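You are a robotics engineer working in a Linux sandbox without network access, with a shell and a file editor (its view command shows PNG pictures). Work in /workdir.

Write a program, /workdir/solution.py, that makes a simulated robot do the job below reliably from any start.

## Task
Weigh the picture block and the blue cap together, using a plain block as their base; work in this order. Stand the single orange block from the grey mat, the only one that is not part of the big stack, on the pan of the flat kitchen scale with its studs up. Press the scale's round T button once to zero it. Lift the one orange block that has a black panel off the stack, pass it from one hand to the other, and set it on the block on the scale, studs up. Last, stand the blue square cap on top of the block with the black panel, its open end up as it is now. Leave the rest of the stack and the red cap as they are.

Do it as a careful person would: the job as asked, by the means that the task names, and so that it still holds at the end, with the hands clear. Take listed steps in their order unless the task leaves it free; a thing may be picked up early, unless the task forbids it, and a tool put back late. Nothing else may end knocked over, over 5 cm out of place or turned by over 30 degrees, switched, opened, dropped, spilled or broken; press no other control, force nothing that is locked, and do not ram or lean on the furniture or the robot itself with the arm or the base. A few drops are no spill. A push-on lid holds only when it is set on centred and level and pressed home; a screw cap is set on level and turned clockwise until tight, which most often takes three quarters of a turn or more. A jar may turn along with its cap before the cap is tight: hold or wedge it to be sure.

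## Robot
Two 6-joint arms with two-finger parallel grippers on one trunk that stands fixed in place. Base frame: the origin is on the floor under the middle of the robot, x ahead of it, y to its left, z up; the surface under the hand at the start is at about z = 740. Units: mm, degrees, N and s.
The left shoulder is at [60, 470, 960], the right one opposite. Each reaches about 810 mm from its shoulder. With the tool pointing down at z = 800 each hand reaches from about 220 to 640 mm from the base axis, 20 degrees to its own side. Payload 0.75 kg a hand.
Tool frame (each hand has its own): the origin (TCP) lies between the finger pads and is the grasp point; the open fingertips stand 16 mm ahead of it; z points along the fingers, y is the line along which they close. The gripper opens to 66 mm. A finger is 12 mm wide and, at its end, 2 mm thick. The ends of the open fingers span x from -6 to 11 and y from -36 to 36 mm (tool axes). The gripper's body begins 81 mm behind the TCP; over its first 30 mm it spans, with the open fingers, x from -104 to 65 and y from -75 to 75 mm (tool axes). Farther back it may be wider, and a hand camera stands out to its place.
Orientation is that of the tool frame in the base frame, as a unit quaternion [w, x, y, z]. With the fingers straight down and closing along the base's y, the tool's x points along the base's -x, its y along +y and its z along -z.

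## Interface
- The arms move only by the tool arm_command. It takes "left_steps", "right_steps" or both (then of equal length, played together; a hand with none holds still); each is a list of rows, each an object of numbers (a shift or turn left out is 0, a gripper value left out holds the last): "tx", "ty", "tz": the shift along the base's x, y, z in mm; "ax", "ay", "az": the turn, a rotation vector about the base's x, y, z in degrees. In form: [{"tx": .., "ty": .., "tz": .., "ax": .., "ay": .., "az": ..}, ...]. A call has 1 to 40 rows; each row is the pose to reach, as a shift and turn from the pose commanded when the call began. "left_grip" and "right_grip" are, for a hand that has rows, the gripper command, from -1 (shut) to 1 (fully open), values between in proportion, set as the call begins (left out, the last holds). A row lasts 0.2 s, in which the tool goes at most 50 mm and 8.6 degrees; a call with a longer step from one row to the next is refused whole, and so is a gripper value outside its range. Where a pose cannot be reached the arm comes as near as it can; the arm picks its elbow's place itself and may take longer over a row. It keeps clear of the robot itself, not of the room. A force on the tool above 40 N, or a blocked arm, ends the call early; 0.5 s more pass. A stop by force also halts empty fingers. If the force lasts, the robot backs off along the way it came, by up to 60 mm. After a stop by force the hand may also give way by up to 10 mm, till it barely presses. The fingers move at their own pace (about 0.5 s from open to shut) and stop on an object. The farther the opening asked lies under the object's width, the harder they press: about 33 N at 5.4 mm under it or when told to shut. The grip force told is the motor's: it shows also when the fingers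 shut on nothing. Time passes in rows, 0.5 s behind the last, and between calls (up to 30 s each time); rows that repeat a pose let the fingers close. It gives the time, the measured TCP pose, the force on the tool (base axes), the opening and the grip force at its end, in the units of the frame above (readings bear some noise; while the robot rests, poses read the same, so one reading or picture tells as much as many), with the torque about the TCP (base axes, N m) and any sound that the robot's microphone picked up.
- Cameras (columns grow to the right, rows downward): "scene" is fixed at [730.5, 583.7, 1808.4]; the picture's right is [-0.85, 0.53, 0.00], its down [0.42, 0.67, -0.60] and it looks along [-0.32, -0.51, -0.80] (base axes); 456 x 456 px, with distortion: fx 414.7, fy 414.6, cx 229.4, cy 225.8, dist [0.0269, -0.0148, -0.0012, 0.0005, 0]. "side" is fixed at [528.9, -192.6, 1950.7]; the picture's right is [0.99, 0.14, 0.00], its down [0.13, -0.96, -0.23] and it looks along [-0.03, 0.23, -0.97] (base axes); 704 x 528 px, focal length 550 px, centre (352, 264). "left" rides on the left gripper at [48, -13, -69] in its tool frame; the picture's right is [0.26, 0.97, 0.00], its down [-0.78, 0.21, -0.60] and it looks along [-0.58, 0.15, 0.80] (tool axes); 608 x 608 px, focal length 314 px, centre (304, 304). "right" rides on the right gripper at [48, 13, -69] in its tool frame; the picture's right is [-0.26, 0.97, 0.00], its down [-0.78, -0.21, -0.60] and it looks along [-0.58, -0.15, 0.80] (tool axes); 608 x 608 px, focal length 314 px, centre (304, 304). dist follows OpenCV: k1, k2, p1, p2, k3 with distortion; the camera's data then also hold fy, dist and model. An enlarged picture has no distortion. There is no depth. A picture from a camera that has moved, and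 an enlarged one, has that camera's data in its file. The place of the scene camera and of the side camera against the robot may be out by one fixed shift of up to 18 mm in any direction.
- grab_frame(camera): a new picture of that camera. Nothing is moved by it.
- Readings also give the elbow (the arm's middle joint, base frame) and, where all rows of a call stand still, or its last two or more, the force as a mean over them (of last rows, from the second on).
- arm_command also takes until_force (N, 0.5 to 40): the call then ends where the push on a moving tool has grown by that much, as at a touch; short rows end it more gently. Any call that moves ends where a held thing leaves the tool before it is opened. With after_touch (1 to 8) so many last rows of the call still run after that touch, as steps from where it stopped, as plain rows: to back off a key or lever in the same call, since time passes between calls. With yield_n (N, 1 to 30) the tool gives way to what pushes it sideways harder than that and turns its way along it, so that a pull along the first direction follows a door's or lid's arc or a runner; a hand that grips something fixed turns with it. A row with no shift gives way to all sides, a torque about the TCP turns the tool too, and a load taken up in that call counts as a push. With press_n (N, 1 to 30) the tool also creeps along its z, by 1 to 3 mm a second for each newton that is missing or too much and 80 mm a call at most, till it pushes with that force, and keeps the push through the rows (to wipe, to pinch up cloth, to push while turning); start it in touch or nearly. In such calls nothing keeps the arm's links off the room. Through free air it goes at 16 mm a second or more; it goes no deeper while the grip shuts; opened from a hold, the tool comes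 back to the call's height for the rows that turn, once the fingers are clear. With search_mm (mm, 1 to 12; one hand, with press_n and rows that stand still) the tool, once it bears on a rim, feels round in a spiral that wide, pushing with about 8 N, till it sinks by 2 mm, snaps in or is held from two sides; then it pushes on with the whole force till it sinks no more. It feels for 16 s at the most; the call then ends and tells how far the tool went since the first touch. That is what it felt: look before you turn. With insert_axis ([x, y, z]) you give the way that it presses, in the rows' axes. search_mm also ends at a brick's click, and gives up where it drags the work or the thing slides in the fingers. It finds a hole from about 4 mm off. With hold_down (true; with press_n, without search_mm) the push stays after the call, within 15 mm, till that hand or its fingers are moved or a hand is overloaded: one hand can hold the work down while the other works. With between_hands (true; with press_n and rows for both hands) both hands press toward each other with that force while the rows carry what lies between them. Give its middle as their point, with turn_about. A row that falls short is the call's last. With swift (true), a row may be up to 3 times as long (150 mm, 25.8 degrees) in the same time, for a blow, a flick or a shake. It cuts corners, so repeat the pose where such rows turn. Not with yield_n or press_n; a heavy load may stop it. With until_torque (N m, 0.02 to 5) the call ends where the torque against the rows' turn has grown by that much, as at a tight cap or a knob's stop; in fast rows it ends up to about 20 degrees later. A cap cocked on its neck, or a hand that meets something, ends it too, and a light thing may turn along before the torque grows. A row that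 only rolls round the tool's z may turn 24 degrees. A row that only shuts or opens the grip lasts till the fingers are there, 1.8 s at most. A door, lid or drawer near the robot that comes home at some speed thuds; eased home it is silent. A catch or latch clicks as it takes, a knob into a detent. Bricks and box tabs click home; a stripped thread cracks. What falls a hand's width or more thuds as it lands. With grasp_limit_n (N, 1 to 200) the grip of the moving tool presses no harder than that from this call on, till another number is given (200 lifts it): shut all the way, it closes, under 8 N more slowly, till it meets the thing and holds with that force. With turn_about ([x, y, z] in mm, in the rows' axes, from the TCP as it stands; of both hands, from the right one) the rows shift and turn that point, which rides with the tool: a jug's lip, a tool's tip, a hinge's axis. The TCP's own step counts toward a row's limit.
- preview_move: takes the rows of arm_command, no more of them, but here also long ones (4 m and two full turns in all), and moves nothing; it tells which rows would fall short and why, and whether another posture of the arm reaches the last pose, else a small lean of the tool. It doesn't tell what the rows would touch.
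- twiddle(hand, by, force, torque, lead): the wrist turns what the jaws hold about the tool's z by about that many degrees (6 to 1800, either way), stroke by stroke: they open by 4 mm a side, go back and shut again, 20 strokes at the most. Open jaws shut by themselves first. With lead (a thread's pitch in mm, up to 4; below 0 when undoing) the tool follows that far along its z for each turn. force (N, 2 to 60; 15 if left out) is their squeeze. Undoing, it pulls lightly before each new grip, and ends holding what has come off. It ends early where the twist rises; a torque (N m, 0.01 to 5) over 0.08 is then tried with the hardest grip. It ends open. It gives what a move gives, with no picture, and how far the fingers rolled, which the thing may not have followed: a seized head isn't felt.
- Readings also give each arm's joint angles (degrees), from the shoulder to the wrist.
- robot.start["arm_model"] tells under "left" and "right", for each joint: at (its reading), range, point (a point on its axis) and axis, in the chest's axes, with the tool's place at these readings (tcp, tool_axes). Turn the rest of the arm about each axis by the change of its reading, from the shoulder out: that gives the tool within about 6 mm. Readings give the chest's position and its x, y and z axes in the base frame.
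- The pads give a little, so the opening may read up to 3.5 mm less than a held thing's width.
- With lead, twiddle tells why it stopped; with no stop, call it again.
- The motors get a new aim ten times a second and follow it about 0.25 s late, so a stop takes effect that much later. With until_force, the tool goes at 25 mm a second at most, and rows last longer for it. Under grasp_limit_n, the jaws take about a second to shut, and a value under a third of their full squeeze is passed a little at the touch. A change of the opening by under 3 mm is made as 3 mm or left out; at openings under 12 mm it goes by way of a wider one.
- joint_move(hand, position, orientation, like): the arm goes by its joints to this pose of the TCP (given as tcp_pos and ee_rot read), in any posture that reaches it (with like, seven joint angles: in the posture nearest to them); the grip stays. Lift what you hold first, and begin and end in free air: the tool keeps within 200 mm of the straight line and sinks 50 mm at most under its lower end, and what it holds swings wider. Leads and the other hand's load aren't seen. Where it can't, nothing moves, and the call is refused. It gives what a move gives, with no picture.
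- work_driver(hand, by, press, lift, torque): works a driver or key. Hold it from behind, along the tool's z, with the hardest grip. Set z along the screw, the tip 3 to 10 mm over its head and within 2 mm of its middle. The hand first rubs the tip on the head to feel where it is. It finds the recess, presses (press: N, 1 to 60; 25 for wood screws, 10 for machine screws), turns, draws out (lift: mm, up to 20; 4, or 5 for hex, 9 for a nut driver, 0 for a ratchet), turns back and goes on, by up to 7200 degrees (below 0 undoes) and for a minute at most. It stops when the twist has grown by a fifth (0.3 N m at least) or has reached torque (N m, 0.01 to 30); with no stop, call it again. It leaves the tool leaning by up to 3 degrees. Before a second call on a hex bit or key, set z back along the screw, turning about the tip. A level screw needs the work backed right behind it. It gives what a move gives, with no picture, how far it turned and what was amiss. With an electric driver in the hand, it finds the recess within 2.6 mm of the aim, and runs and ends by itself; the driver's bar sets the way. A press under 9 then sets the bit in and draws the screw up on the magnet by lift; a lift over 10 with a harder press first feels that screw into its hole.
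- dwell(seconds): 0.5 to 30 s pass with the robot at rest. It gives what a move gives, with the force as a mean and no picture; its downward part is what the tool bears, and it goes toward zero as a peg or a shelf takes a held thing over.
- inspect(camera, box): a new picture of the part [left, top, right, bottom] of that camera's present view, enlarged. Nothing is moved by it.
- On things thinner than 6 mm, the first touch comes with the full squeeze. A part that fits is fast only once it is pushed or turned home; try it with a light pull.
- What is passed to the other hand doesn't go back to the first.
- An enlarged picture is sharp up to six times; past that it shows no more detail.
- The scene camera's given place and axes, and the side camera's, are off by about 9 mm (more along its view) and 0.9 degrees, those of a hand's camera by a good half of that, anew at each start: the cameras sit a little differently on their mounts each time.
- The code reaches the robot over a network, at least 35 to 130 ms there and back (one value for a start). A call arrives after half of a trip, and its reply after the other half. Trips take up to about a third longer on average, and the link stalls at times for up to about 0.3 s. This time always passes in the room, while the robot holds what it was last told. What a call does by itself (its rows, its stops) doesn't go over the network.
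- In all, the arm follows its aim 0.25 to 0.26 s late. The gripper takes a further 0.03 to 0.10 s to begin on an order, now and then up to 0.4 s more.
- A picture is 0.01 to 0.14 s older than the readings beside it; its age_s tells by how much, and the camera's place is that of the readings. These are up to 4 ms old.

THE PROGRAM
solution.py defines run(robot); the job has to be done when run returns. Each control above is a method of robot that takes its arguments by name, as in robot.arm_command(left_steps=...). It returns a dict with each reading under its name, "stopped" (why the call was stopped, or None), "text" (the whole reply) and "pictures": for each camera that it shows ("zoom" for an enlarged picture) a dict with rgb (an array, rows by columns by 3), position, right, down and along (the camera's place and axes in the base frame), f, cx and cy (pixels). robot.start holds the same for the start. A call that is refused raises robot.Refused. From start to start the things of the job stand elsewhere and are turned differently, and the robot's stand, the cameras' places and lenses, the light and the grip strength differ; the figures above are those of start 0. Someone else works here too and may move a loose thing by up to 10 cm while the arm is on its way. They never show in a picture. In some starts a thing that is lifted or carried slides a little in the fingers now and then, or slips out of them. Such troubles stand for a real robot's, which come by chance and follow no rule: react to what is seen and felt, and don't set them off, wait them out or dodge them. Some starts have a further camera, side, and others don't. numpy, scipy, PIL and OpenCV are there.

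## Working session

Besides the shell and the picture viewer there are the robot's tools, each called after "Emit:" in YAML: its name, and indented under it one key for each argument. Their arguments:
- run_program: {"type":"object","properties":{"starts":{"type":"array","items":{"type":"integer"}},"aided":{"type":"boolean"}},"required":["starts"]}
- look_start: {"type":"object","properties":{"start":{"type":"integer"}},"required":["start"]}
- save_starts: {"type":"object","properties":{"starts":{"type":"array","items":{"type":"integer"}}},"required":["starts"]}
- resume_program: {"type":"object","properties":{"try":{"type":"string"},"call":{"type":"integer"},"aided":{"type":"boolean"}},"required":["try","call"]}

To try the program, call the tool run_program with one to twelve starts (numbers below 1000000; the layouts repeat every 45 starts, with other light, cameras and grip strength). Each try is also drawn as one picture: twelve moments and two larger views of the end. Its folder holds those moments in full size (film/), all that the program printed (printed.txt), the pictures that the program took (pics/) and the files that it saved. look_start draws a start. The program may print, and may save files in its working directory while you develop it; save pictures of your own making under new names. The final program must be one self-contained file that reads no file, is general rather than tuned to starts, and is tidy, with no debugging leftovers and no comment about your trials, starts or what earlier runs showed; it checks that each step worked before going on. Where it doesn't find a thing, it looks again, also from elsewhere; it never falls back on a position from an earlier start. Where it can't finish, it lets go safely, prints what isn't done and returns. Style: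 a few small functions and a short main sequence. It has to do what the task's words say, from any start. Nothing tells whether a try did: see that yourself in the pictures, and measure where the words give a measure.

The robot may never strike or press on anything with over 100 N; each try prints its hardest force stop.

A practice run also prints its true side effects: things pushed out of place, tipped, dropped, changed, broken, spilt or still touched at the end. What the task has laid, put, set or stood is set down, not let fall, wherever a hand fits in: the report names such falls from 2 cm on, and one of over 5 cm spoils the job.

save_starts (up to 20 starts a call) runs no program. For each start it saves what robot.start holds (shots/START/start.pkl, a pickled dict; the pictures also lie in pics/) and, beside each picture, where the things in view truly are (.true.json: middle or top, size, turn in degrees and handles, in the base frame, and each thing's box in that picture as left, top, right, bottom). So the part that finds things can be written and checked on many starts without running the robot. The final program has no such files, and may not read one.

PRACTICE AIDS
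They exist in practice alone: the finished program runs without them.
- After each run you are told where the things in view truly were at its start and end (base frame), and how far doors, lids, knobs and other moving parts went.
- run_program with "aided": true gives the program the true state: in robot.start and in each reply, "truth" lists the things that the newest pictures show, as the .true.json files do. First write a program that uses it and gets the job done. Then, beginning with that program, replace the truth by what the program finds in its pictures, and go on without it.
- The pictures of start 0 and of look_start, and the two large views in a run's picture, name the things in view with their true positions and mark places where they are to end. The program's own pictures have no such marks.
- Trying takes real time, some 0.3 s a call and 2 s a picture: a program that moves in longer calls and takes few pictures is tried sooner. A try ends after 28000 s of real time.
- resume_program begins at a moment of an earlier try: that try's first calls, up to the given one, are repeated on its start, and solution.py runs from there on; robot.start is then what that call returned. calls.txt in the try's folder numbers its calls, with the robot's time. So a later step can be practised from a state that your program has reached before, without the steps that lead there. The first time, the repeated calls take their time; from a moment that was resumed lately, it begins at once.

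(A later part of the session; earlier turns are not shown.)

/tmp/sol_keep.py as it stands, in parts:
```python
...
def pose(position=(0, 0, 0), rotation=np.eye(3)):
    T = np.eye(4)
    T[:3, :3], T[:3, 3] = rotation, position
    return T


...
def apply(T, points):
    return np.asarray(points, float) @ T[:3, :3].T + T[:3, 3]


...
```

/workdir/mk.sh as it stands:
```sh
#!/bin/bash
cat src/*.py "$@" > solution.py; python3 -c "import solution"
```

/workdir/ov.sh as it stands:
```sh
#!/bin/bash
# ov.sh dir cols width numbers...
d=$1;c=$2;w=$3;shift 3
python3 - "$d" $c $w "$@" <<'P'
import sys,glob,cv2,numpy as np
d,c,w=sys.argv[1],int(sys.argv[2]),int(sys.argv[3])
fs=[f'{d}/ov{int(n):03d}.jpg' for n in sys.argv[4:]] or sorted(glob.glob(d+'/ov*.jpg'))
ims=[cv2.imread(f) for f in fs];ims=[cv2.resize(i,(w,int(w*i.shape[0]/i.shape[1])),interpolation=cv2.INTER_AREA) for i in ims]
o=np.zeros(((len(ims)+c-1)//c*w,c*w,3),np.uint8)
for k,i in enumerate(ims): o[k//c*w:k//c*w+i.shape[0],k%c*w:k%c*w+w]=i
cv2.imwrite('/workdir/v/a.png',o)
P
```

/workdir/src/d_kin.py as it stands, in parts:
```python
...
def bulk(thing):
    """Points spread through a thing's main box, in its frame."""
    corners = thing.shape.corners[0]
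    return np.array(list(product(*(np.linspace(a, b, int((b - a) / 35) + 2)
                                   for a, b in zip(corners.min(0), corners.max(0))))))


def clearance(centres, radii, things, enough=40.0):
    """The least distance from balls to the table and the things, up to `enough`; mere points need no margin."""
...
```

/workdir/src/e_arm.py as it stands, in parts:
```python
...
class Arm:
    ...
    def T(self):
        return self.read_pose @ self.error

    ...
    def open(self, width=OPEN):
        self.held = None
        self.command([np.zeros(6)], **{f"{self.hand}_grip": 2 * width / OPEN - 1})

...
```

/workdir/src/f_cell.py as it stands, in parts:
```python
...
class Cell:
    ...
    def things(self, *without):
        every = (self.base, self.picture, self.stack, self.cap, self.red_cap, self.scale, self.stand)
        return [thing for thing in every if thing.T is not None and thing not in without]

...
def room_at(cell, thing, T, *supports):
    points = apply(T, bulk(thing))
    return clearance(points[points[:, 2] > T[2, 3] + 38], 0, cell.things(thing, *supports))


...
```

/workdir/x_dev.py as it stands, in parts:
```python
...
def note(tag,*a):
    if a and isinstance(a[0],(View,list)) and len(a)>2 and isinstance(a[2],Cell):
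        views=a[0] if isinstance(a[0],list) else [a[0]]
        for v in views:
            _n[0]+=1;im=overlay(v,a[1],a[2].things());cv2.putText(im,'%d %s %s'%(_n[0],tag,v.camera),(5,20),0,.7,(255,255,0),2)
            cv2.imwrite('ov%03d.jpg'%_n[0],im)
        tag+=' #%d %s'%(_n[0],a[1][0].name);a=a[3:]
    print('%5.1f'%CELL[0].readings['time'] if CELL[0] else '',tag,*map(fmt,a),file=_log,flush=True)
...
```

Emit:
run_program:
  starts: [12,24,25,1]
  aided: true

```text
start 12: the program crashed; ended at 1 s after 2 calls; force stops 0; side effects: none; picture: runs/017_start12/film.png
truly, at the start (base frame, mm): block middle [666.0, -207.0, 803.0], turned 88.0 degrees; scale pan top [316.0, 50.0, 758.0], turned -90.0 degrees; star block middle [744.0, 283.0, 962.0], turned -93.0 degrees; cap marker middle [306.0, -272.0, 787.0], turned 85.0 degrees; cap marker middle [308.0, 270.0, 787.0], turned -90.0 degrees
truly, at the end (base frame, mm): block middle [666.0, -207.0, 803.0], turned 88.0 degrees; scale pan top [316.0, 50.0, 758.0], turned -90.0 degrees; star block middle [744.0, 283.0, 962.0], turned -93.0 degrees; cap marker middle [306.0, -272.0, 787.0], turned 85.0 degrees; cap marker middle [308.0, 270.0, 787.0], turned -90.0 degrees
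Traceback (most recent call last):
  File "solution.py", line 1326, in run
    if not attempt(cell, step):
           ~~~~~~~^^^^^^^^^^^^
  File "solution.py", line 1312, in attempt
    survey(cell)
    ~~~~~~^^^^^^
  File "solution.py", line 813, in survey
    find_missing(cell, view)
    ~~~~~~~~~~~~^^^^^^^^^^^^
  File "solution.py", line 773, in find_missing
    if score > best and room_at(cell, thing, T, *group) > -20:
                        ~~~~~~~^^^^^^^^^^^^^^^^^^^^^^^^
  File "solution.py", line 763, in room_at
    return clearance(points[points[:, 2] > T[2, 3] + 38], 0, cell.things(thing, *supports))
  File "solution.py", line 529, in clearance
    least = min(enough, (centres[:, 2] - radii).min() - TABLE)
                        ~~~~~~~~~~~~~~~~~~~~~~~~~~~^^
ValueError: zero-size array to reduction operation minimum which has no identity

start 24: the program crashed; ended at 1 s after 2 calls; force stops 0; side effects: none; picture: runs/017_start24/film.png
truly, at the start (base frame, mm): block middle [641.0, -268.0, 803.0], turned 84.0 degrees; scale pan top [398.0, 88.0, 758.0], turned -90.0 degrees; scale tare button middle [294.0, 33.0, 759.0], slid to -0.0 (shut 0.0, open 2.0); star block middle [744.0, 233.0, 962.0], turned -93.0 degrees; cap marker middle [282.0, -115.0, 787.0], turned -92.0 degrees; cap marker middle [390.0, 308.0, 787.0], turned -90.0 degrees
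truly, at the end (base frame, mm): block middle [641.0, -268.0, 803.0], turned 84.0 degrees; scale pan top [398.0, 88.0, 758.0], turned -90.0 degrees; scale tare button middle [294.0, 33.0, 759.0], slid to -0.0 (shut 0.0, open 2.0); star block middle [744.0, 233.0, 962.0], turned -93.0 degrees; cap marker middle [282.0, -115.0, 787.0], turned -92.0 degrees; cap marker middle [390.0, 308.0, 787.0], turned -90.0 degrees
truly, parts that move: scale tare button slides from 0 (shut) to 2 (open) mm: -0 at the start, -0 to -0 on the way, -0 at the end
Traceback (most recent call last):
  File "solution.py", line 1326, in run
    if not attempt(cell, step):
           ~~~~~~~^^^^^^^^^^^^
  File "solution.py", line 1312, in attempt
    survey(cell)
    ~~~~~~^^^^^^
  File "solution.py", line 813, in survey
    find_missing(cell, view)
    ~~~~~~~~~~~~^^^^^^^^^^^^
  File "solution.py", line 773, in find_missing
    if score > best and room_at(cell, thing, T, *group) > -20:
                        ~~~~~~~^^^^^^^^^^^^^^^^^^^^^^^^
  File "solution.py", line 763, in room_at
    return clearance(points[points[:, 2] > T[2, 3] + 38], 0, cell.things(thing, *supports))
  File "solution.py", line 529, in clearance
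    least = min(enough, (centres[:, 2] - radii).min() - TABLE)
                        ~~~~~~~~~~~~~~~~~~~~~~~~~~~^^
ValueError: zero-size array to reduction operation minimum which has no identity

start 25: the program crashed; ended at 5 s after 3 calls; force stops 0; side effects: none; picture: runs/017_start25/film.png
truly, at the start (base frame, mm): block middle [619.0, -177.0, 803.0], turned -137.0 degrees; scale pan top [398.0, 267.0, 758.0], turned -90.0 degrees; scale tare button middle [294.0, 212.0, 759.0], slid to -0.0 (shut 0.0, open 2.0); star block middle [744.0, 383.0, 962.0], turned -93.0 degrees; cap marker middle [257.0, 87.0, 787.0], turned -178.0 degrees
truly, at the end (base frame, mm): block middle [619.0, -177.0, 803.0], turned -137.0 degrees; scale pan top [398.0, 267.0, 758.0], turned -90.0 degrees; scale tare button middle [294.0, 212.0, 759.0], slid to -0.0 (shut 0.0, open 2.0); star block middle [744.0, 383.0, 962.0], turned -93.0 degrees; cap marker middle [257.0, 87.0, 787.0], turned -178.0 degrees; cap marker middle [390.0, 487.0, 787.0], turned -90.0 degrees
truly, parts that move: scale tare button slides from 0 (shut) to 2 (open) mm: -0 at the start, -0 to -0 on the way, -0 at the end
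Traceback (most recent call last):
  File "solution.py", line 1326, in run
    if not attempt(cell, step):
           ~~~~~~~^^^^^^^^^^^^
  File "solution.py", line 1312, in attempt
    survey(cell)
    ~~~~~~^^^^^^
  File "solution.py", line 813, in survey
    find_missing(cell, view)
    ~~~~~~~~~~~~^^^^^^^^^^^^
  File "solution.py", line 773, in find_missing
    if score > best and room_at(cell, thing, T, *group) > -20:
                        ~~~~~~~^^^^^^^^^^^^^^^^^^^^^^^^
  File "solution.py", line 763, in room_at
    return clearance(points[points[:, 2] > T[2, 3] + 38], 0, cell.things(thing, *supports))
  File "solution.py", line 529, in clearance
    least = min(enough, (centres[:, 2] - radii).min() - TABLE)
                        ~~~~~~~~~~~~~~~~~~~~~~~~~~~^^
ValueError: zero-size array to reduction operation minimum which has no identity

start 1: the program crashed; ended at 5 s after 3 calls; force stops 0; side effects: none; picture: runs/017_start1/film.png
truly, at the start (base frame, mm): block middle [665.0, -259.0, 803.0], turned -128.0 degrees; scale pan top [348.0, 201.0, 758.0], turned -90.0 degrees; scale tare button middle [244.0, 146.0, 759.0], slid to -0.0 (shut 0.0, open 2.0); star block middle [694.0, 283.0, 962.0], turned -93.0 degrees; cap marker middle [350.0, 42.0, 787.0], turned -107.0 degrees
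truly, at the end (base frame, mm): block middle [665.0, -259.0, 803.0], turned -128.0 degrees; scale pan top [348.0, 201.0, 758.0], turned -90.0 degrees; scale tare button middle [244.0, 146.0, 759.0], slid to -0.0 (shut 0.0, open 2.0); star block middle [694.0, 283.0, 962.0], turned -93.0 degrees; cap marker middle [350.0, 42.0, 787.0], turned -107.0 degrees; cap marker middle [340.0, 421.0, 787.0], turned -90.0 degrees
truly, parts that move: scale tare button slides from 0 (shut) to 2 (open) mm: -0 at the start, -0 to -0 on the way, -0 at the end
Traceback (most recent call last):
  File "solution.py", line 1326, in run
    if not attempt(cell, step):
           ~~~~~~~^^^^^^^^^^^^
  File "solution.py", line 1312, in attempt
    survey(cell)
    ~~~~~~^^^^^^
  File "solution.py", line 813, in survey
    find_missing(cell, view)
    ~~~~~~~~~~~~^^^^^^^^^^^^
  File "solution.py", line 773, in find_missing
    if score > best and room_at(cell, thing, T, *group) > -20:
                        ~~~~~~~^^^^^^^^^^^^^^^^^^^^^^^^
  File "solution.py", line 763, in room_at
    return clearance(points[points[:, 2] > T[2, 3] + 38], 0, cell.things(thing, *supports))
  File "solution.py", line 529, in clearance
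    least = min(enough, (centres[:, 2] - radii).min() - TABLE)
                        ~~~~~~~~~~~~~~~~~~~~~~~~~~~^^
ValueError: zero-size array to reduction operation minimum which has no identity
```

```bash
cd /workdir; grep -h -A0 -E "SETBACK" runs/017*/log.txt | cut -c1-400
```

```text
(no output)
```

```bash
cd /workdir && python3 - <<'E'
s=open('src/f_cell.py').read()
s=s.replace('''    points = apply(T, bulk(thing))
    return clearance(points[points[:, 2] > T[2, 3] + 38], 0, cell.things(thing, *supports))
''','''    """The clearance around the sides of a thing at a pose."""
    return clearance(apply(T, np.maximum(bulk(thing), (-np.inf, -np.inf, 40))), 0, cell.things(thing, *supports))
''')
open('src/f_cell.py','w').write(s)
E
cat >> x_dev.py <<'E'
_run=run
def run(robot):
    import traceback,time
    t0=time.process_time()
    try: _run(robot)
    except Exception: note('CRASH',traceback.format_exc());print('CRASH',traceback.format_exc()[-300:])
    note('cpu',time.process_time()-t0)
E
./mk.sh x_dev.py
```

```text
(no output)
```

Emit:
run_program:
  starts: [12,24,25,1]
  aided: true

```text
start 12: the program ran to its end; ended at 272 s after 186 calls; force stops 0; side effects: none; picture: runs/018_start12/film.png
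truly, at the start (base frame, mm): block middle [666.0, -207.0, 803.0], turned 88.0 degrees; scale pan top [316.0, 50.0, 758.0], turned -90.0 degrees; star block middle [744.0, 283.0, 962.0], turned -93.0 degrees; cap marker middle [306.0, -272.0, 787.0], turned 85.0 degrees; cap marker middle [308.0, 270.0, 787.0], turned -90.0 degrees
truly, at the end (base frame, mm): block middle [337.0, 66.0, 821.0], turned 31.0 degrees; scale tare button middle [212.0, -5.0, 759.0], slid to -0.0 (shut 0.0, open 2.0); star block middle [338.0, 66.0, 923.0], turned -149.0 degrees; cap marker middle [338.0, 65.0, 1034.0], turned 77.0 degrees
truly, parts that move: scale tare button slides from 0 (shut) to 2 (open) mm: -0 at the start, -0 to 0.9 on the way, -0 at the end

start 24: the program ran to its end; ended at 144 s after 96 calls; force stops 0; side effects: block moved is still touched; picture: runs/018_start24/film.png
truly, at the start (base frame, mm): block middle [641.0, -268.0, 803.0], turned 84.0 degrees; scale pan top [398.0, 88.0, 758.0], turned -90.0 degrees; scale tare button middle [294.0, 33.0, 759.0], slid to -0.0 (shut 0.0, open 2.0); star block middle [744.0, 233.0, 962.0], turned -93.0 degrees; cap marker middle [282.0, -115.0, 787.0], turned -92.0 degrees; cap marker middle [390.0, 308.0, 787.0], turned -90.0 degrees
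truly, at the end (base frame, mm): block middle [490.0, 19.0, 1012.0], turned 52.0 degrees; scale pan top [398.0, 88.0, 758.0], turned -90.0 degrees; scale tare button middle [294.0, 33.0, 759.0], slid to -0.0 (shut 0.0, open 2.0); star block middle [744.0, 233.0, 962.0], turned -93.0 degrees; cap marker middle [282.0, -115.0, 787.0], turned -92.0 degrees; scale middle [380.0, 88.0, 749.0], turned -90.0 degrees; cap marker middle [390.0, 308.0, 787.0], turned -90.0 degrees; block middle [743.0, 233.0, 860.0], turned -93.0 degrees; block middle [747.0, 336.0, 962.0], turned -93.0 degrees
truly, parts that move: scale tare button slides from 0 (shut) to 2 (open) mm: -0 at the start, -0 to -0 on the way, -0 at the end
the plain block does not sit down
there is no room for the plain block
there is no room for the plain block
there is no room for the plain block
there is no room for the plain block
not done: stand_base

start 25: the program ran to its end; ended at 277 s after 173 calls; force stops 0; side effects: star blockf2 is still touched; picture: runs/018_start25/film.png
truly, at the start (base frame, mm): block middle [619.0, -177.0, 803.0], turned -137.0 degrees; scale pan top [398.0, 267.0, 758.0], turned -90.0 degrees; scale tare button middle [294.0, 212.0, 759.0], slid to -0.0 (shut 0.0, open 2.0); star block middle [744.0, 383.0, 962.0], turned -93.0 degrees; cap marker middle [257.0, 87.0, 787.0], turned -178.0 degrees
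truly, at the end (base frame, mm): block middle [435.0, 343.0, 821.0], turned 160.0 degrees; scale pan top [398.0, 267.0, 758.0], turned -90.0 degrees; scale tare button middle [294.0, 212.0, 759.0], slid to -0.0 (shut 0.0, open 2.0); star block middle [434.0, 261.0, 952.0], turned 160.0 degrees; cap marker middle [257.0, 87.0, 787.0], turned -178.0 degrees; scale middle [380.0, 267.0, 749.0], turned -90.0 degrees; cap marker middle [392.0, 496.0, 787.0], turned -84.0 degrees; block middle [743.0, 383.0, 860.0], turned -93.0 degrees; block middle [747.0, 486.0, 962.0], turned -93.0 degrees
truly, parts that move: scale tare button slides from 0 (shut) to 2 (open) mm: -0 at the start, -0 to 1.5 on the way, -0 at the end
the plain block is not seen where it should be
there is no room for the picture block
there is no room for the picture block
the right arm was stopped: stopped in row 4 (right hand): the arm was blocked; the commanded pose is now the measured one
there is no room for the picture block
not done: stand_picture

start 1: the program ran to its end; ended at 365 s after 227 calls; force stops 0; side effects: none; picture: runs/018_start1/film.png
truly, at the start (base frame, mm): block middle [665.0, -259.0, 803.0], turned -128.0 degrees; scale pan top [348.0, 201.0, 758.0], turned -90.0 degrees; scale tare button middle [244.0, 146.0, 759.0], slid to -0.0 (shut 0.0, open 2.0); star block middle [694.0, 283.0, 962.0], turned -93.0 degrees; cap marker middle [350.0, 42.0, 787.0], turned -107.0 degrees
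truly, at the end (base frame, mm): block middle [347.0, 215.0, 821.0], turned -150.0 degrees; scale tare button middle [244.0, 146.0, 759.0], slid to -0.0 (shut 0.0, open 2.0); star block middle [346.0, 212.0, 923.0], turned -149.0 degrees; cap marker middle [345.0, 214.0, 1034.0], turned -104.0 degrees; cap marker middle [340.0, 421.0, 787.0], turned -90.0 degrees
truly, parts that move: scale tare button slides from 0 (shut) to 2 (open) mm: -0 at the start, -0 to 1.2 on the way, -0 at the end
```

```bash
cd /workdir; grep -E "SETBACK|cpu" runs/018*/log.txt | cut -c1-400
```

```text
runs/018_start1/log.txt:365.2 cpu 32.39
runs/018_start12/log.txt:272.1 cpu 20.59
runs/018_start24/log.txt: 78.2 SETBACK the plain block does not sit down ((block (487.00 11.00 894.00) 52.00 1) (star block (744.00 233.00 962.00) -93.00 0) (cap marker (282.00 -115.00 787.00) -92.00 0) (cap marker (390.00 308.00 787.00) -90.00 0) (scale (380.00 88.00 749.00) -90.00 0) (block (748.00 335.00 860.00) -93.00 0) (block (747.00 336.00 962.00) -93.00 0) (block (743.00 233.00 860.00) -93
runs/018_start24/log.txt: 97.6 SETBACK there is no room for the plain block ((block (486.00 14.00 922.00) 51.00 3) (star block (744.00 233.00 962.00) -93.00 0) (cap marker (282.00 -115.00 787.00) -92.00 0) (scale (380.00 88.00 749.00) -90.00 0) (cap marker (390.00 308.00 787.00) -90.00 0) (block (743.00 233.00 860.00) -93.00 0) (block (747.00 336.00 962.00) -93.00 0) (block (748.00 335.00 860.00) 
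runs/018_start24/log.txt:112.0 SETBACK there is no room for the plain block ((block (488.00 15.00 953.00) 52.00 2) (star block (744.00 233.00 962.00) -93.00 0) (cap marker (282.00 -115.00 787.00) -92.00 0) (scale (380.00 88.00 749.00) -90.00 0) (cap marker (390.00 308.00 787.00) -90.00 0) (block (743.00 233.00 860.00) -93.00 0) (block (747.00 336.00 962.00) -93.00 0))
runs/018_start24/log.txt:126.2 SETBACK there is no room for the plain block ((block (488.00 17.00 982.00) 52.00 3) (star block (744.00 233.00 962.00) -93.00 0) (cap marker (282.00 -115.00 787.00) -92.00 0) (scale (380.00 88.00 749.00) -90.00 0) (cap marker (390.00 308.00 787.00) -90.00 0) (block (743.00 233.00 860.00) -93.00 0) (block (747.00 336.00 962.00) -93.00 0))
runs/018_start24/log.txt:141.2 SETBACK there is no room for the plain block ((block (490.00 19.00 1012.00) 52.00 3) (star block (744.00 233.00 962.00) -93.00 0) (cap marker (282.00 -115.00 787.00) -92.00 0) (scale (380.00 88.00 749.00) -90.00 0) (cap marker (390.00 308.00 787.00) -90.00 0) (block (743.00 233.00 860.00) -93.00 0) (block (747.00 336.00 962.00) -93.00 0))
runs/018_start24/log.txt:141.2 cpu 24.93
runs/018_start25/log.txt:223.7 SETBACK the plain block is not seen where it should be ((block (435.00 342.00 821.00) 160.00 0) (star block (439.00 274.00 953.00) 160.00 6) (cap marker (257.00 87.00 787.00) -178.00 0) (cap marker (392.00 496.00 787.00) -84.00 0) (scale (380.00 267.00 749.00) -90.00 0) (block (747.00 486.00 962.00) -93.00 0) (block (752.00 589.00 962.00) -93.00 0) (block (743.00 383
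runs/018_start25/log.txt:244.3 SETBACK there is no room for the picture block ((block (435.00 342.00 821.00) 160.00 0) (star block (439.00 266.00 972.00) 160.00 6) (cap marker (257.00 87.00 787.00) -178.00 0) (scale (380.00 267.00 749.00) -90.00 0) (cap marker (392.00 496.00 787.00) -84.00 0) (block (743.00 383.00 860.00) -93.00 0) (block (747.00 486.00 962.00) -93.00 0))
runs/018_start25/log.txt:258.9 SETBACK there is no room for the picture block ((block (435.00 342.00 821.00) 160.00 0) (star block (437.00 264.00 956.00) 160.00 6) (cap marker (257.00 87.00 787.00) -178.00 0) (scale (380.00 267.00 749.00) -90.00 0) (cap marker (392.00 496.00 787.00) -84.00 0) (block (743.00 383.00 860.00) -93.00 0) (block (747.00 486.00 962.00) -93.00 0))
runs/018_start25/log.txt:261.4 SETBACK the right arm was stopped: stopped in row 4 (right hand): the arm was blocked; the commanded pose is now the measured one ((block (435.00 343.00 821.00) 160.00 0) (star block (438.00 267.00 951.00) 159.00 4) (cap marker (257.00 87.00 787.00) -178.00 0) (scale (380.00 267.00 749.00) -90.00 0) (cap marker (392.00 496.00 787.00) -84.00 0) (block (743.00 383.00 8
runs/018_start25/log.txt:275.2 SETBACK there is no room for the picture block ((block (435.00 343.00 821.00) 160.00 0) (star block (434.00 261.00 952.00) 160.00 4) (cap marker (257.00 87.00 787.00) -178.00 0) (scale (380.00 267.00 749.00) -90.00 0) (cap marker (392.00 496.00 787.00) -84.00 0) (block (743.00 383.00 860.00) -93.00 0) (block (747.00 486.00 962.00) -93.00 0))
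runs/018_start25/log.txt:275.2 cpu 26.62
```

```bash
cd /workdir && sed -n '1,/SETBACK/p' runs/018_start24/log.txt | cut -c1-200; echo; sed -n '/STEP zero/,/SETBACK/p' runs/018_start25/log.txt | cut -c1-200; cat runs/018_start24/printed.txt | head -3; ls runs/018_start24
```

```text
  0.0 STEP stand_base
 28.0 map #4 plain block ((1.00 510) (0.80 248) (0.92 331) (0.84 312) (0.95 576)) ([ 643.1 -267.   740.3] [746.5 234.2 898.5] [ 283.3 -112.7  739.8] [392.8 310.4 739.6] [382.6  90.4 740.8])
 28.0 plan plain block 4.50 right [-7.9 38.4 75.2 61.5 80.  68.4] [410.5  90.3 758.8] False
 35.3 sight #5 plain block 1.00 123 [ 3.3 -8.4  0.1  2.2  0.6 -2.7]
 38.1 sight #6 plain block 0.94 118 [-1.5 -9.1 -1.   2.3 -0.6 -0.5]
 46.4 gripped 52.20 32.90 [-0.   1.1  0.   0.3  0.1  0.1] [0.2 1.  0.3 0.4 0.1 0.1]
 47.8 carry 3.37 ([ 639.8 -271.6  849.8] [410.5  90.3 849.8])
 52.4 witness 2.02 [  3.5  38.7  92.3 -66.6  93.5 -45.8]
 57.6 watch #9 plain block ((0.90 309) (0.97 493)) [-0.8  8.  -3.4  0.6  0.8  0.7] 2.99
 57.6 truth plain block (499.00 -32.00 922.00) 50.00 tilt 3 | est [501.1 -29.7 922. ] 140.12 2.99
 62.7 watch #12 plain block ((0.90 313) (0.97 502)) [ 0.5  0.1  0.2  0.1 -0.  -0.1] 2.12
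 62.7 truth plain block (495.00 -21.00 915.00) 51.00 tilt 2 | est [497.4 -19.5 914.6] 140.47 2.12
 67.5 watch #15 plain block ((0.89 315) (0.97 495)) [ 0.6  0.3  0.   0.1 -0.1  0. ] 0.52
 67.5 truth plain block (492.00 -11.00 907.00) 50.00 tilt 1 | est [494.1  -9.  906.6] 140.20 0.52
 72.4 watch #18 plain block ((0.88 318) (0.96 486)) [-0.2 -0.2 -0.4  0.1  0.1 -0.2] 0.81
 72.4 truth plain block (490.00 -4.00 901.00) 51.00 tilt 1 | est [492.7  -1.9 901.1] 141.13 0.81
 78.2 down [ 78.9 -75.4  71.3   1.1  -0.5  21.6] (-3.90 -9.80 2.60)
 78.2 watch #21 plain block ((0.88 325) (0.92 462)) [ 0.7 -0.1  0.4  0.  -0.1  0. ] 1.28
 78.2 truth plain block (487.00 11.00 894.00) 52.00 tilt 1 | est [489.6  13.5 894. ] 141.42 1.28
 78.2 SETBACK the plain block does not sit down ((block (487.00 11.00 894.00) 52.00 1) (star block (744.00 233.00 962.00) -93.00 0) (cap marker (282.00 -115.00 787.00) -92.00 0) (cap marker (390.00 30

129.0 STEP zero_scale
129.0 plan 3.24 [-50.    2.2 116.8   4.6  57.9 -22.4]
134.9 sight #29 scale 0.88 120 [ 1.1 -2.7 -1.5 -1.9  1.   2.3]
136.4 sight #30 scale 0.76 87 [ 2.2  2.7 -0.  -0.3 -0.4  1. ]
144.2 press [-1.   0.3  6.6  0.1 -0.1 -0.2] (2.60 -3.90 6.30) False
145.0 press [-1.2  0.5  3.3  0.1 -0.1 -0.2] (2.50 -3.90 6.40) False
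145.8 press [-1.4  1.   0.2  0.3  0.1 -0.1] (1.20 -1.80 5.20) False
146.6 press [-1.2  0.6 -3.3  0.1 -0.1 -0.1] (2.80 -2.10 5.80) False
147.4 press [-1.2  0.4 -5.1  0.1 -0.1 -0.2] (3.00 -3.00 7.50) True
149.8 sight #31 scale 0.84 114 [-1.1 -2.4  0.3  0.3  0.6 -1.1]
155.6 STEP pass_picture
155.6 plan picture block 18.68 left [-11.1   2.2 107.9  89.2   8.3 -92.2] [ 470. -110.  790.] False
165.5 sight #32 picture block 0.92 69 [ 7.1  8.7 -1.4 -2.8  0.4  0.5]
168.0 sight #33 picture block 0.89 62 [ 2.1  3.8  0.1 -1.7 -0.1  0.3]
174.7 gripped 52.50 29.00 [-0.  -0.6 -1.  -0.1  0.1 -0.2] [ 0.4 -0.1 -1.5 -0.1  0.5  0.1]
177.5 carry 1.65 ([746.9 345.3 998.7] [ 470.  -110.   998.7])
185.6 truth picture block (462.00 -102.00 865.00) -163.00 tilt 0 | est [ 462.2 -109.8  861. ] -75.38 1.76
185.6 plan picture block 11.85 right [ 3.3 34.8 79.4 66.3 91.7 65. ] [422.2 271.8 860.7] False
190.9 sight #34 picture block 0.90 111 [-0.6 -0.2 -3.6 -3.4  4.8  0.4]
192.4 sight #35 picture block 0.90 111 [ 0.   0.7  0.3 -0.2 -1.1  0.4]
199.6 gripped 50.80 29.00 [ 1.2  0.4 -0.2  0.  -0.5 -0.1] [ 0.8  0.5 -1.5  0.  -0.5 -0.1]
212.6 STEP stand_picture
212.6 carry 7.04 ([ 460.8 -111.   906.7] [422.2 271.8 906.7])
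218.6 witness 1.34 [ 45.3  26.8 121.6 -63.5 105.4 -28. ]
223.7 watch #38 picture block ((0.86 438) (0.01 3) (0.93 391)) [23.   8.4 -7.8  0.2 -5.  -0.2] 5.99
223.7 SETBACK the plain block is not seen where it should be ((block (435.00 342.00 821.00) 160.00 0) (star block (439.00 274.00 953.00) 160.00 6) (cap marker (257.00 87.00 787.00) -178.00 0) (cap mar
the plain block does not sit down
there is no room for the plain block
there is no room for the plain block
calls.txt
film
film.png
log.txt
ov001.jpg
ov002.jpg
ov003.jpg
ov004.jpg
ov005.jpg
ov006.jpg
ov007.jpg
ov008.jpg
ov009.jpg
ov010.jpg
ov011.jpg
ov012.jpg
ov013.jpg
ov014.jpg
ov015.jpg
ov016.jpg
ov017.jpg
ov018.jpg
ov019.jpg
ov020.jpg
ov021.jpg
ov022.jpg
ov023.jpg
ov024.jpg
ov025.jpg
ov026.jpg
ov027.jpg
ov028.jpg
ov029.jpg
ov030.jpg
ov031.jpg
ov032.jpg
ov033.jpg
pics
printed.txt
solution.py
```

View /workdir/runs/018_start25/film.png

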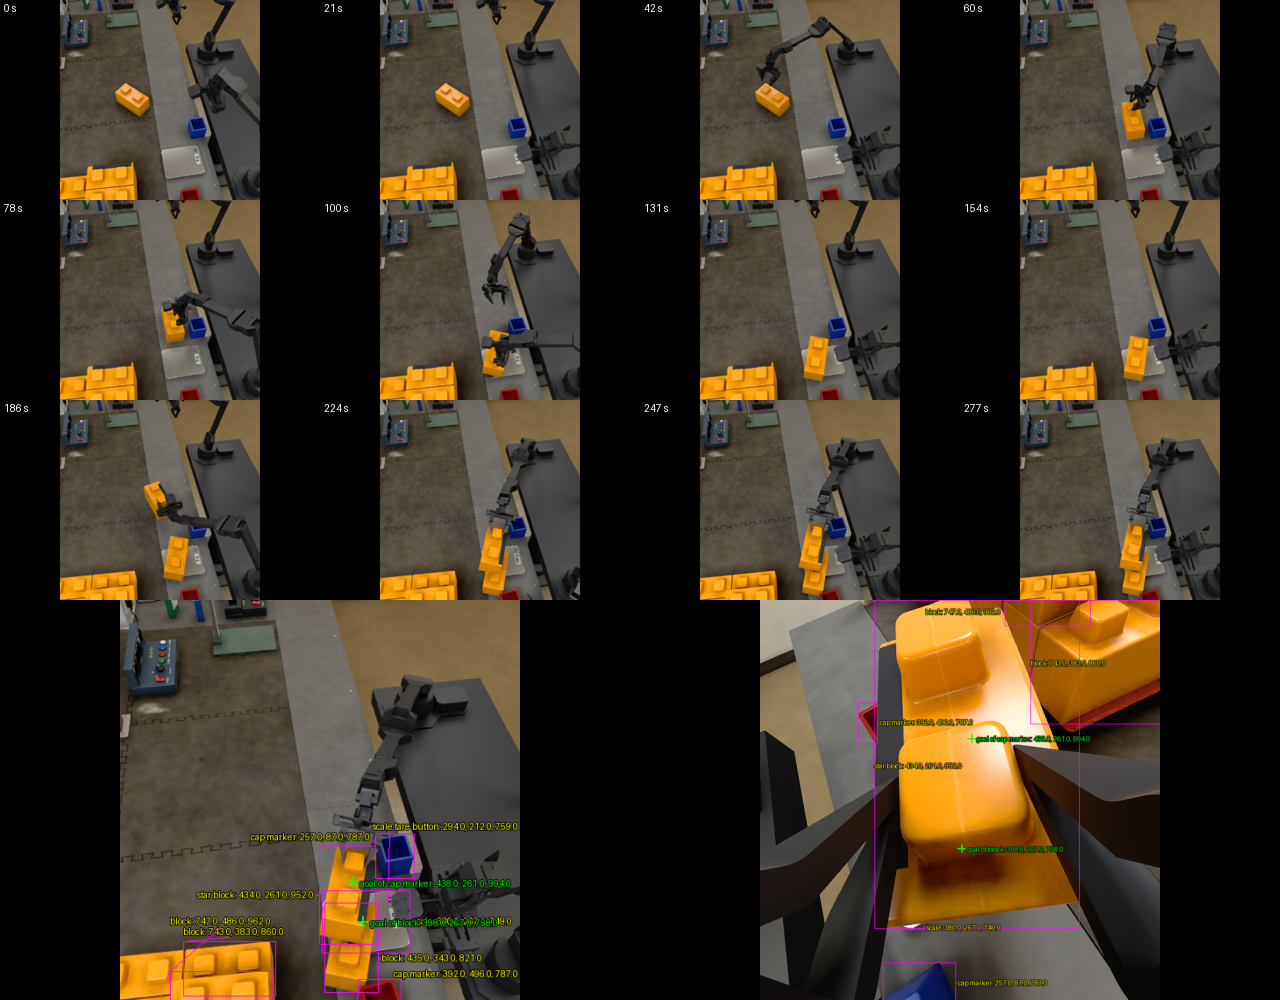

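```bash
cd /workdir && grep -n -E " (4[6-9]|5[0-3])\.[0-9] s" runs/018_start24/calls.txt; cat > x7.py <<'E'
def run(robot):
    o=robot.start
    print(o['right_tcp_pos'],o['right_ee_rot'],o['right_joint angles'],o['right_wrist_force'],[l for l in o['text'].split('\n') if not l.startswith(('left','right','chest','time'))])
    print(robot.preview_move(right_steps=[dict(tx=-k*.6,ty=k*.8,az=-k/7) for k in range(0,100,10)])['text'])
    print(o['arm_model']['right'] if 'arm_model' in o else None)
E
cp x7.py solution.py
```

```text
21:21 46.4 s arm_command
22:22 47.8 s arm_command
23:23 52.4 s arm_command
```

Emit:
resume_program:
  try: "018_start24"
  call: 23
  aided: true

```text
start 24: the program ran to its end; ended at 53 s after 1 calls; force stops 0; side effects: block moved is still touched; picture: runs/019_start24/film.png
truly, at the start (base frame, mm): block middle [641.0, -268.0, 803.0], turned 84.0 degrees; scale pan top [398.0, 88.0, 758.0], turned -90.0 degrees; scale tare button middle [294.0, 33.0, 759.0], slid to -0.0 (shut 0.0, open 2.0); star block middle [744.0, 233.0, 962.0], turned -93.0 degrees; cap marker middle [282.0, -115.0, 787.0], turned -92.0 degrees; cap marker middle [390.0, 308.0, 787.0], turned -90.0 degrees
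truly, at the end (base frame, mm): block middle [498.0, -33.0, 922.0], turned 50.0 degrees; scale pan top [398.0, 88.0, 758.0], turned -90.0 degrees; scale tare button middle [294.0, 33.0, 759.0], slid to -0.0 (shut 0.0, open 2.0); star block middle [744.0, 233.0, 962.0], turned -93.0 degrees; cap marker middle [282.0, -115.0, 787.0], turned -92.0 degrees; scale middle [380.0, 88.0, 749.0], turned -90.0 degrees; cap marker middle [390.0, 308.0, 787.0], turned -90.0 degrees; block middle [743.0, 233.0, 860.0], turned -93.0 degrees; block middle [747.0, 336.0, 962.0], turned -93.0 degrees
truly, parts that move: scale tare button slides from 0 (shut) to 2 (open) mm: -0 at the start, -0 to -0 on the way, -0 at the end
[453.8, -1.2, 970.6] [-0.176, 0.792, 0.409, 0.419] [49.9, 24.0, 0.0, 90.0, 1.1, 11.9, 174.3] [-7.6, -14.7, 0.0] []
right hand would fall short: row 2, 3, 4, 5, 6, 7, 8, 9, 10 (row 2: joint 6 at its end (1 is at the shoulder); short by 9.0 mm and 1.0 degrees; another posture of the arm reaches the last pose)
{'at': [-0.02, -19.27, 0.0, 90.73, -0.12, 108.9, -0.2], 'range': [[-175.0, 175.0], [-104.0, 70.0], [0.0, 0.0], [2.0, 178.0], [-175.0, 175.0], [-105.0, 126.0], [-175.0, 175.0]], 'point': [[60.0, -470.0, -48.1], [60.0, -470.0, 0.0], [60.0, -470.0, 0.0], [17.2, -470.0, 302.8], [206.9, -470.1, 366.4], [301.7, -470.1, 398.2], [301.0, -470.3, 293.5]], 'axis': [[0.0, 0.0, 1.0], [0.0004, 1.0, 0.0], [0.0, 0.0, 0.0], [0.0004, 1.0, 0.0], [0.9481, -0.0004, 0.3179], [0.001, 1.0, -0.002], [-0.0064, -0.002, -1.0]], 'slides': [False, False, False, False, False, False, False], 'tcp': [300.5, -470.5, 198.5], 'tool_axes': [[-1.0, -0.0017, 0.0056], [-0.0017, 1.0, -0.0019], [-0.0056, -0.002, -1.0]]}
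```

```bash
cd /workdir && for s in 12 1; do sed -n '/STEP zero/,/STEP pass/p' runs/018_start$s/log.txt | cut -c1-200; done; grep -E "watch|truth|gripped|carry|plan" runs/018_start12/log.txt | sed -n '12,50p' | cut -c1-170
```

```text
 76.3 STEP zero_scale
 76.3 plan 34.88 [  51.8   16.3  109.2 -135.5  -49.1  114.1]
 90.3 sight #19 scale 0.88 119 [ 4.8  2.  -5.5  0.2 -3.8  2.5]
 92.9 sight #20 scale 1.00 76 [-1.4 -0.1 -0.5  0.2 -1.   0.2]
 97.5 press [ 0.2  1.1  7.6  0.3 -0.  -0. ] (-2.80 -5.70 6.50) False
 98.2 press [ 0.5  1.3  5.   0.3 -0.  -0. ] (-3.30 -6.70 5.50) False
 99.0 press [ 0.6  1.1  1.1  0.3 -0.  -0. ] (-3.90 -5.70 7.00) False
 99.7 press [ 0.7  1.1 -1.   0.4 -0.1 -0.1] (-4.10 -6.80 8.20) True
102.1 sight #21 scale 0.94 116 [ 0.2 -0.5 -0.8  0.1  0.   0.2]
115.7 STEP pass_picture
153.4 STEP zero_scale
153.4 plan 1.87 [-64.4  10.8 105.4   4.5  66.7 113.3]
163.3 sight #32 scale 1.00 127 [-3.9  4.1 -1.5  1.2  1.2  1.1]
164.9 sight #33 scale 0.97 119 [ 3.9  3.1  1.4 -0.4  0.   0.5]
175.1 press [ 0.8 -2.   7.1 -0.5  0.   0. ] (-2.10 2.90 6.20) False
175.9 press [ 1.6 -2.4  4.5 -0.6 -0.2 -0.1] (2.10 -4.00 6.10) False
176.7 press [ 0.9 -0.7  1.5 -0.4 -0.1  0. ] (2.70 -3.60 5.60) False
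177.6 press [ 0.1  0.6 -2.3 -0.2  0.  -0.1] (1.90 -3.90 6.50) False
178.4 press [-0.3  0.8 -4.3 -0.1  0.  -0.1] (0.00 -2.70 7.00) True
180.8 sight #34 scale 1.00 128 [-2.9 -0.4 -0.3 -0.   0.1 -0.2]
190.7 STEP pass_picture
 76.3 plan 34.88 [  51.8   16.3  109.2 -135.5  -49.1  114.1]
115.7 plan picture block 7.43 left [-28.3   7.6 102.5  85.9  23.6  85.4] [ 540. -110.  860.] False
134.5 gripped 51.00 32.50 [-0.6 -0.9  0.5 -0.1 -0.1 -0. ] [ 0.6 -0.7  1.  -0.2 -0.2 -0.1]
137.2 carry 1.51 ([738.  224.9 961.2] [ 540.  -110.   961.2])
143.0 truth picture block (543.00 -100.00 920.00) -119.00 tilt 2 | est [ 538.  -109.5  924.2] -30.29 0.78
143.0 plan picture block 2.91 right [ 19.6  14.5  75.8  32.1  56.9 -50.2] [334.   58.9 860.3] False
154.8 gripped 50.80 33.40 [ 1.4  0.2 -0.1  0.  -0.5 -0.3] [ 0.8  1.7  0.   0.1 -0.5 -0.1]
165.6 carry 0.99 ([ 538.4 -110.3  906.3] [334.   58.9 906.3])
176.0 watch #28 picture block ((0.91 375) (0.82 223) (0.67 157)) [13.5 -2.6 -6.6  3.  -1.  -2.2] 2.04
176.0 truth picture block (352.00 57.00 960.00) -152.00 tilt 2 | est [346.9  49.8 960.6] -62.67 2.04
178.1 watch #31 picture block ((0.89 329) (0.82 245) (0.58 132)) [-0.4  0.3 -0.9  0.1 -0.2 -0.2] 0.22
178.1 truth picture block (338.00 66.00 958.00) -149.00 tilt 1 | est [333.4  59.2 958.8] -60.13 0.22
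180.6 watch #34 picture block ((0.90 301) (0.81 220) (0.60 146)) [-0.3 -0.1  1.  -0.3  0.3  0.2] 0.19
180.6 truth picture block (338.00 66.00 923.00) -149.00 tilt 0 | est [333.8  59.1 924.3] -59.59 0.19
184.2 watch #37 picture block ((0.95 318) (0.82 223) (0.93 225)) [ 0.2 -0.2  0.2 -0.  -0.  -0. ] 0.02
184.2 truth picture block (338.00 66.00 923.00) -149.00 tilt 0 | est [334.2  58.9 924. ] -59.60 0.02
196.5 plan blue cap 4.17 right [ -4.7  -6.  135.9  52.8  62.5  59.9] [334.2  58.9 987.5] False
211.1 gripped 7.10 33.30 [ 0.3 -0.7 -0.5  0.1  0.1 -0.2] [ 1.1 -0.1 -1.3 -0.2 -0.3 -0.1]
212.4 carry 1.18 ([ 298.7 -277.9 1033.5] [ 334.2   58.9 1033.5])
227.2 watch #42 blue cap ((0.67 249) (0.89 357) (0.84 231) (0.61 158)) [ 7.7 -2.9 -8.1  3.3 -2.2 -2.2] 3.01
227.2 truth blue cap (350.00 61.00 1058.00) 74.00 tilt 2 | est [ 346.    53.6 1060.1] -16.94 3.01
231.9 watch #45 blue cap ((0.72 269) (0.86 342) (0.83 228) (0.56 136)) [-0.3 -0.3 -1.2 -0.6  0.5 -0.3] 0.82
231.9 truth blue cap (341.00 66.00 1062.00) 75.00 tilt 1 | est [ 336.7   59.5 1064.4] -15.21 0.82
236.6 watch #48 blue cap ((0.71 265) (0.88 352) (0.84 229) (0.62 148)) [-0.3 -0.1  0.2  0.  -0.2  0. ] 0.73
236.6 truth blue cap (337.00 65.00 1063.00) 76.00 tilt 1 | est [ 333.1   58.6 1064.8] -14.38 0.73
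241.0 watch #51 blue cap ((0.69 255) (0.91 369) (0.83 225) (0.59 136)) [-0.4  0.8 -0.2  0.8  0.1 -0.3] 1.05
241.0 truth blue cap (336.00 67.00 1068.00) 76.00 tilt 1 | est [ 331.2   60.6 1070. ] -14.65 1.05
247.2 watch #54 blue cap ((0.61 227) (0.84 306) (0.83 233) (0.63 170)) [ 0.1 -0.2  0.7 -0.4 -0.3  0.6] 0.83
247.2 truth blue cap (338.00 65.00 1034.00) 77.00 tilt 1 | est [ 334.2   57.8 1036.4] -13.74 0.83
251.1 watch #57 blue cap ((0.79 294) (0.90 329) (0.88 248) (0.68 183)) [-0.6  0.1  1.1 -0.  -0.  -0. ] 0.02
251.1 truth blue cap (338.00 65.00 1034.00) 77.00 tilt 0 | est [ 334.2   58.2 1035.6] -13.77 0.02
```

```bash
cd /workdir && cp runs/018_start1/ov034.jpg runs/018_start12/ov900.jpg; ./ov.sh runs/018_start12 4 380 20 21 900 28 45 43 44 57
```

```text
(no output)
```

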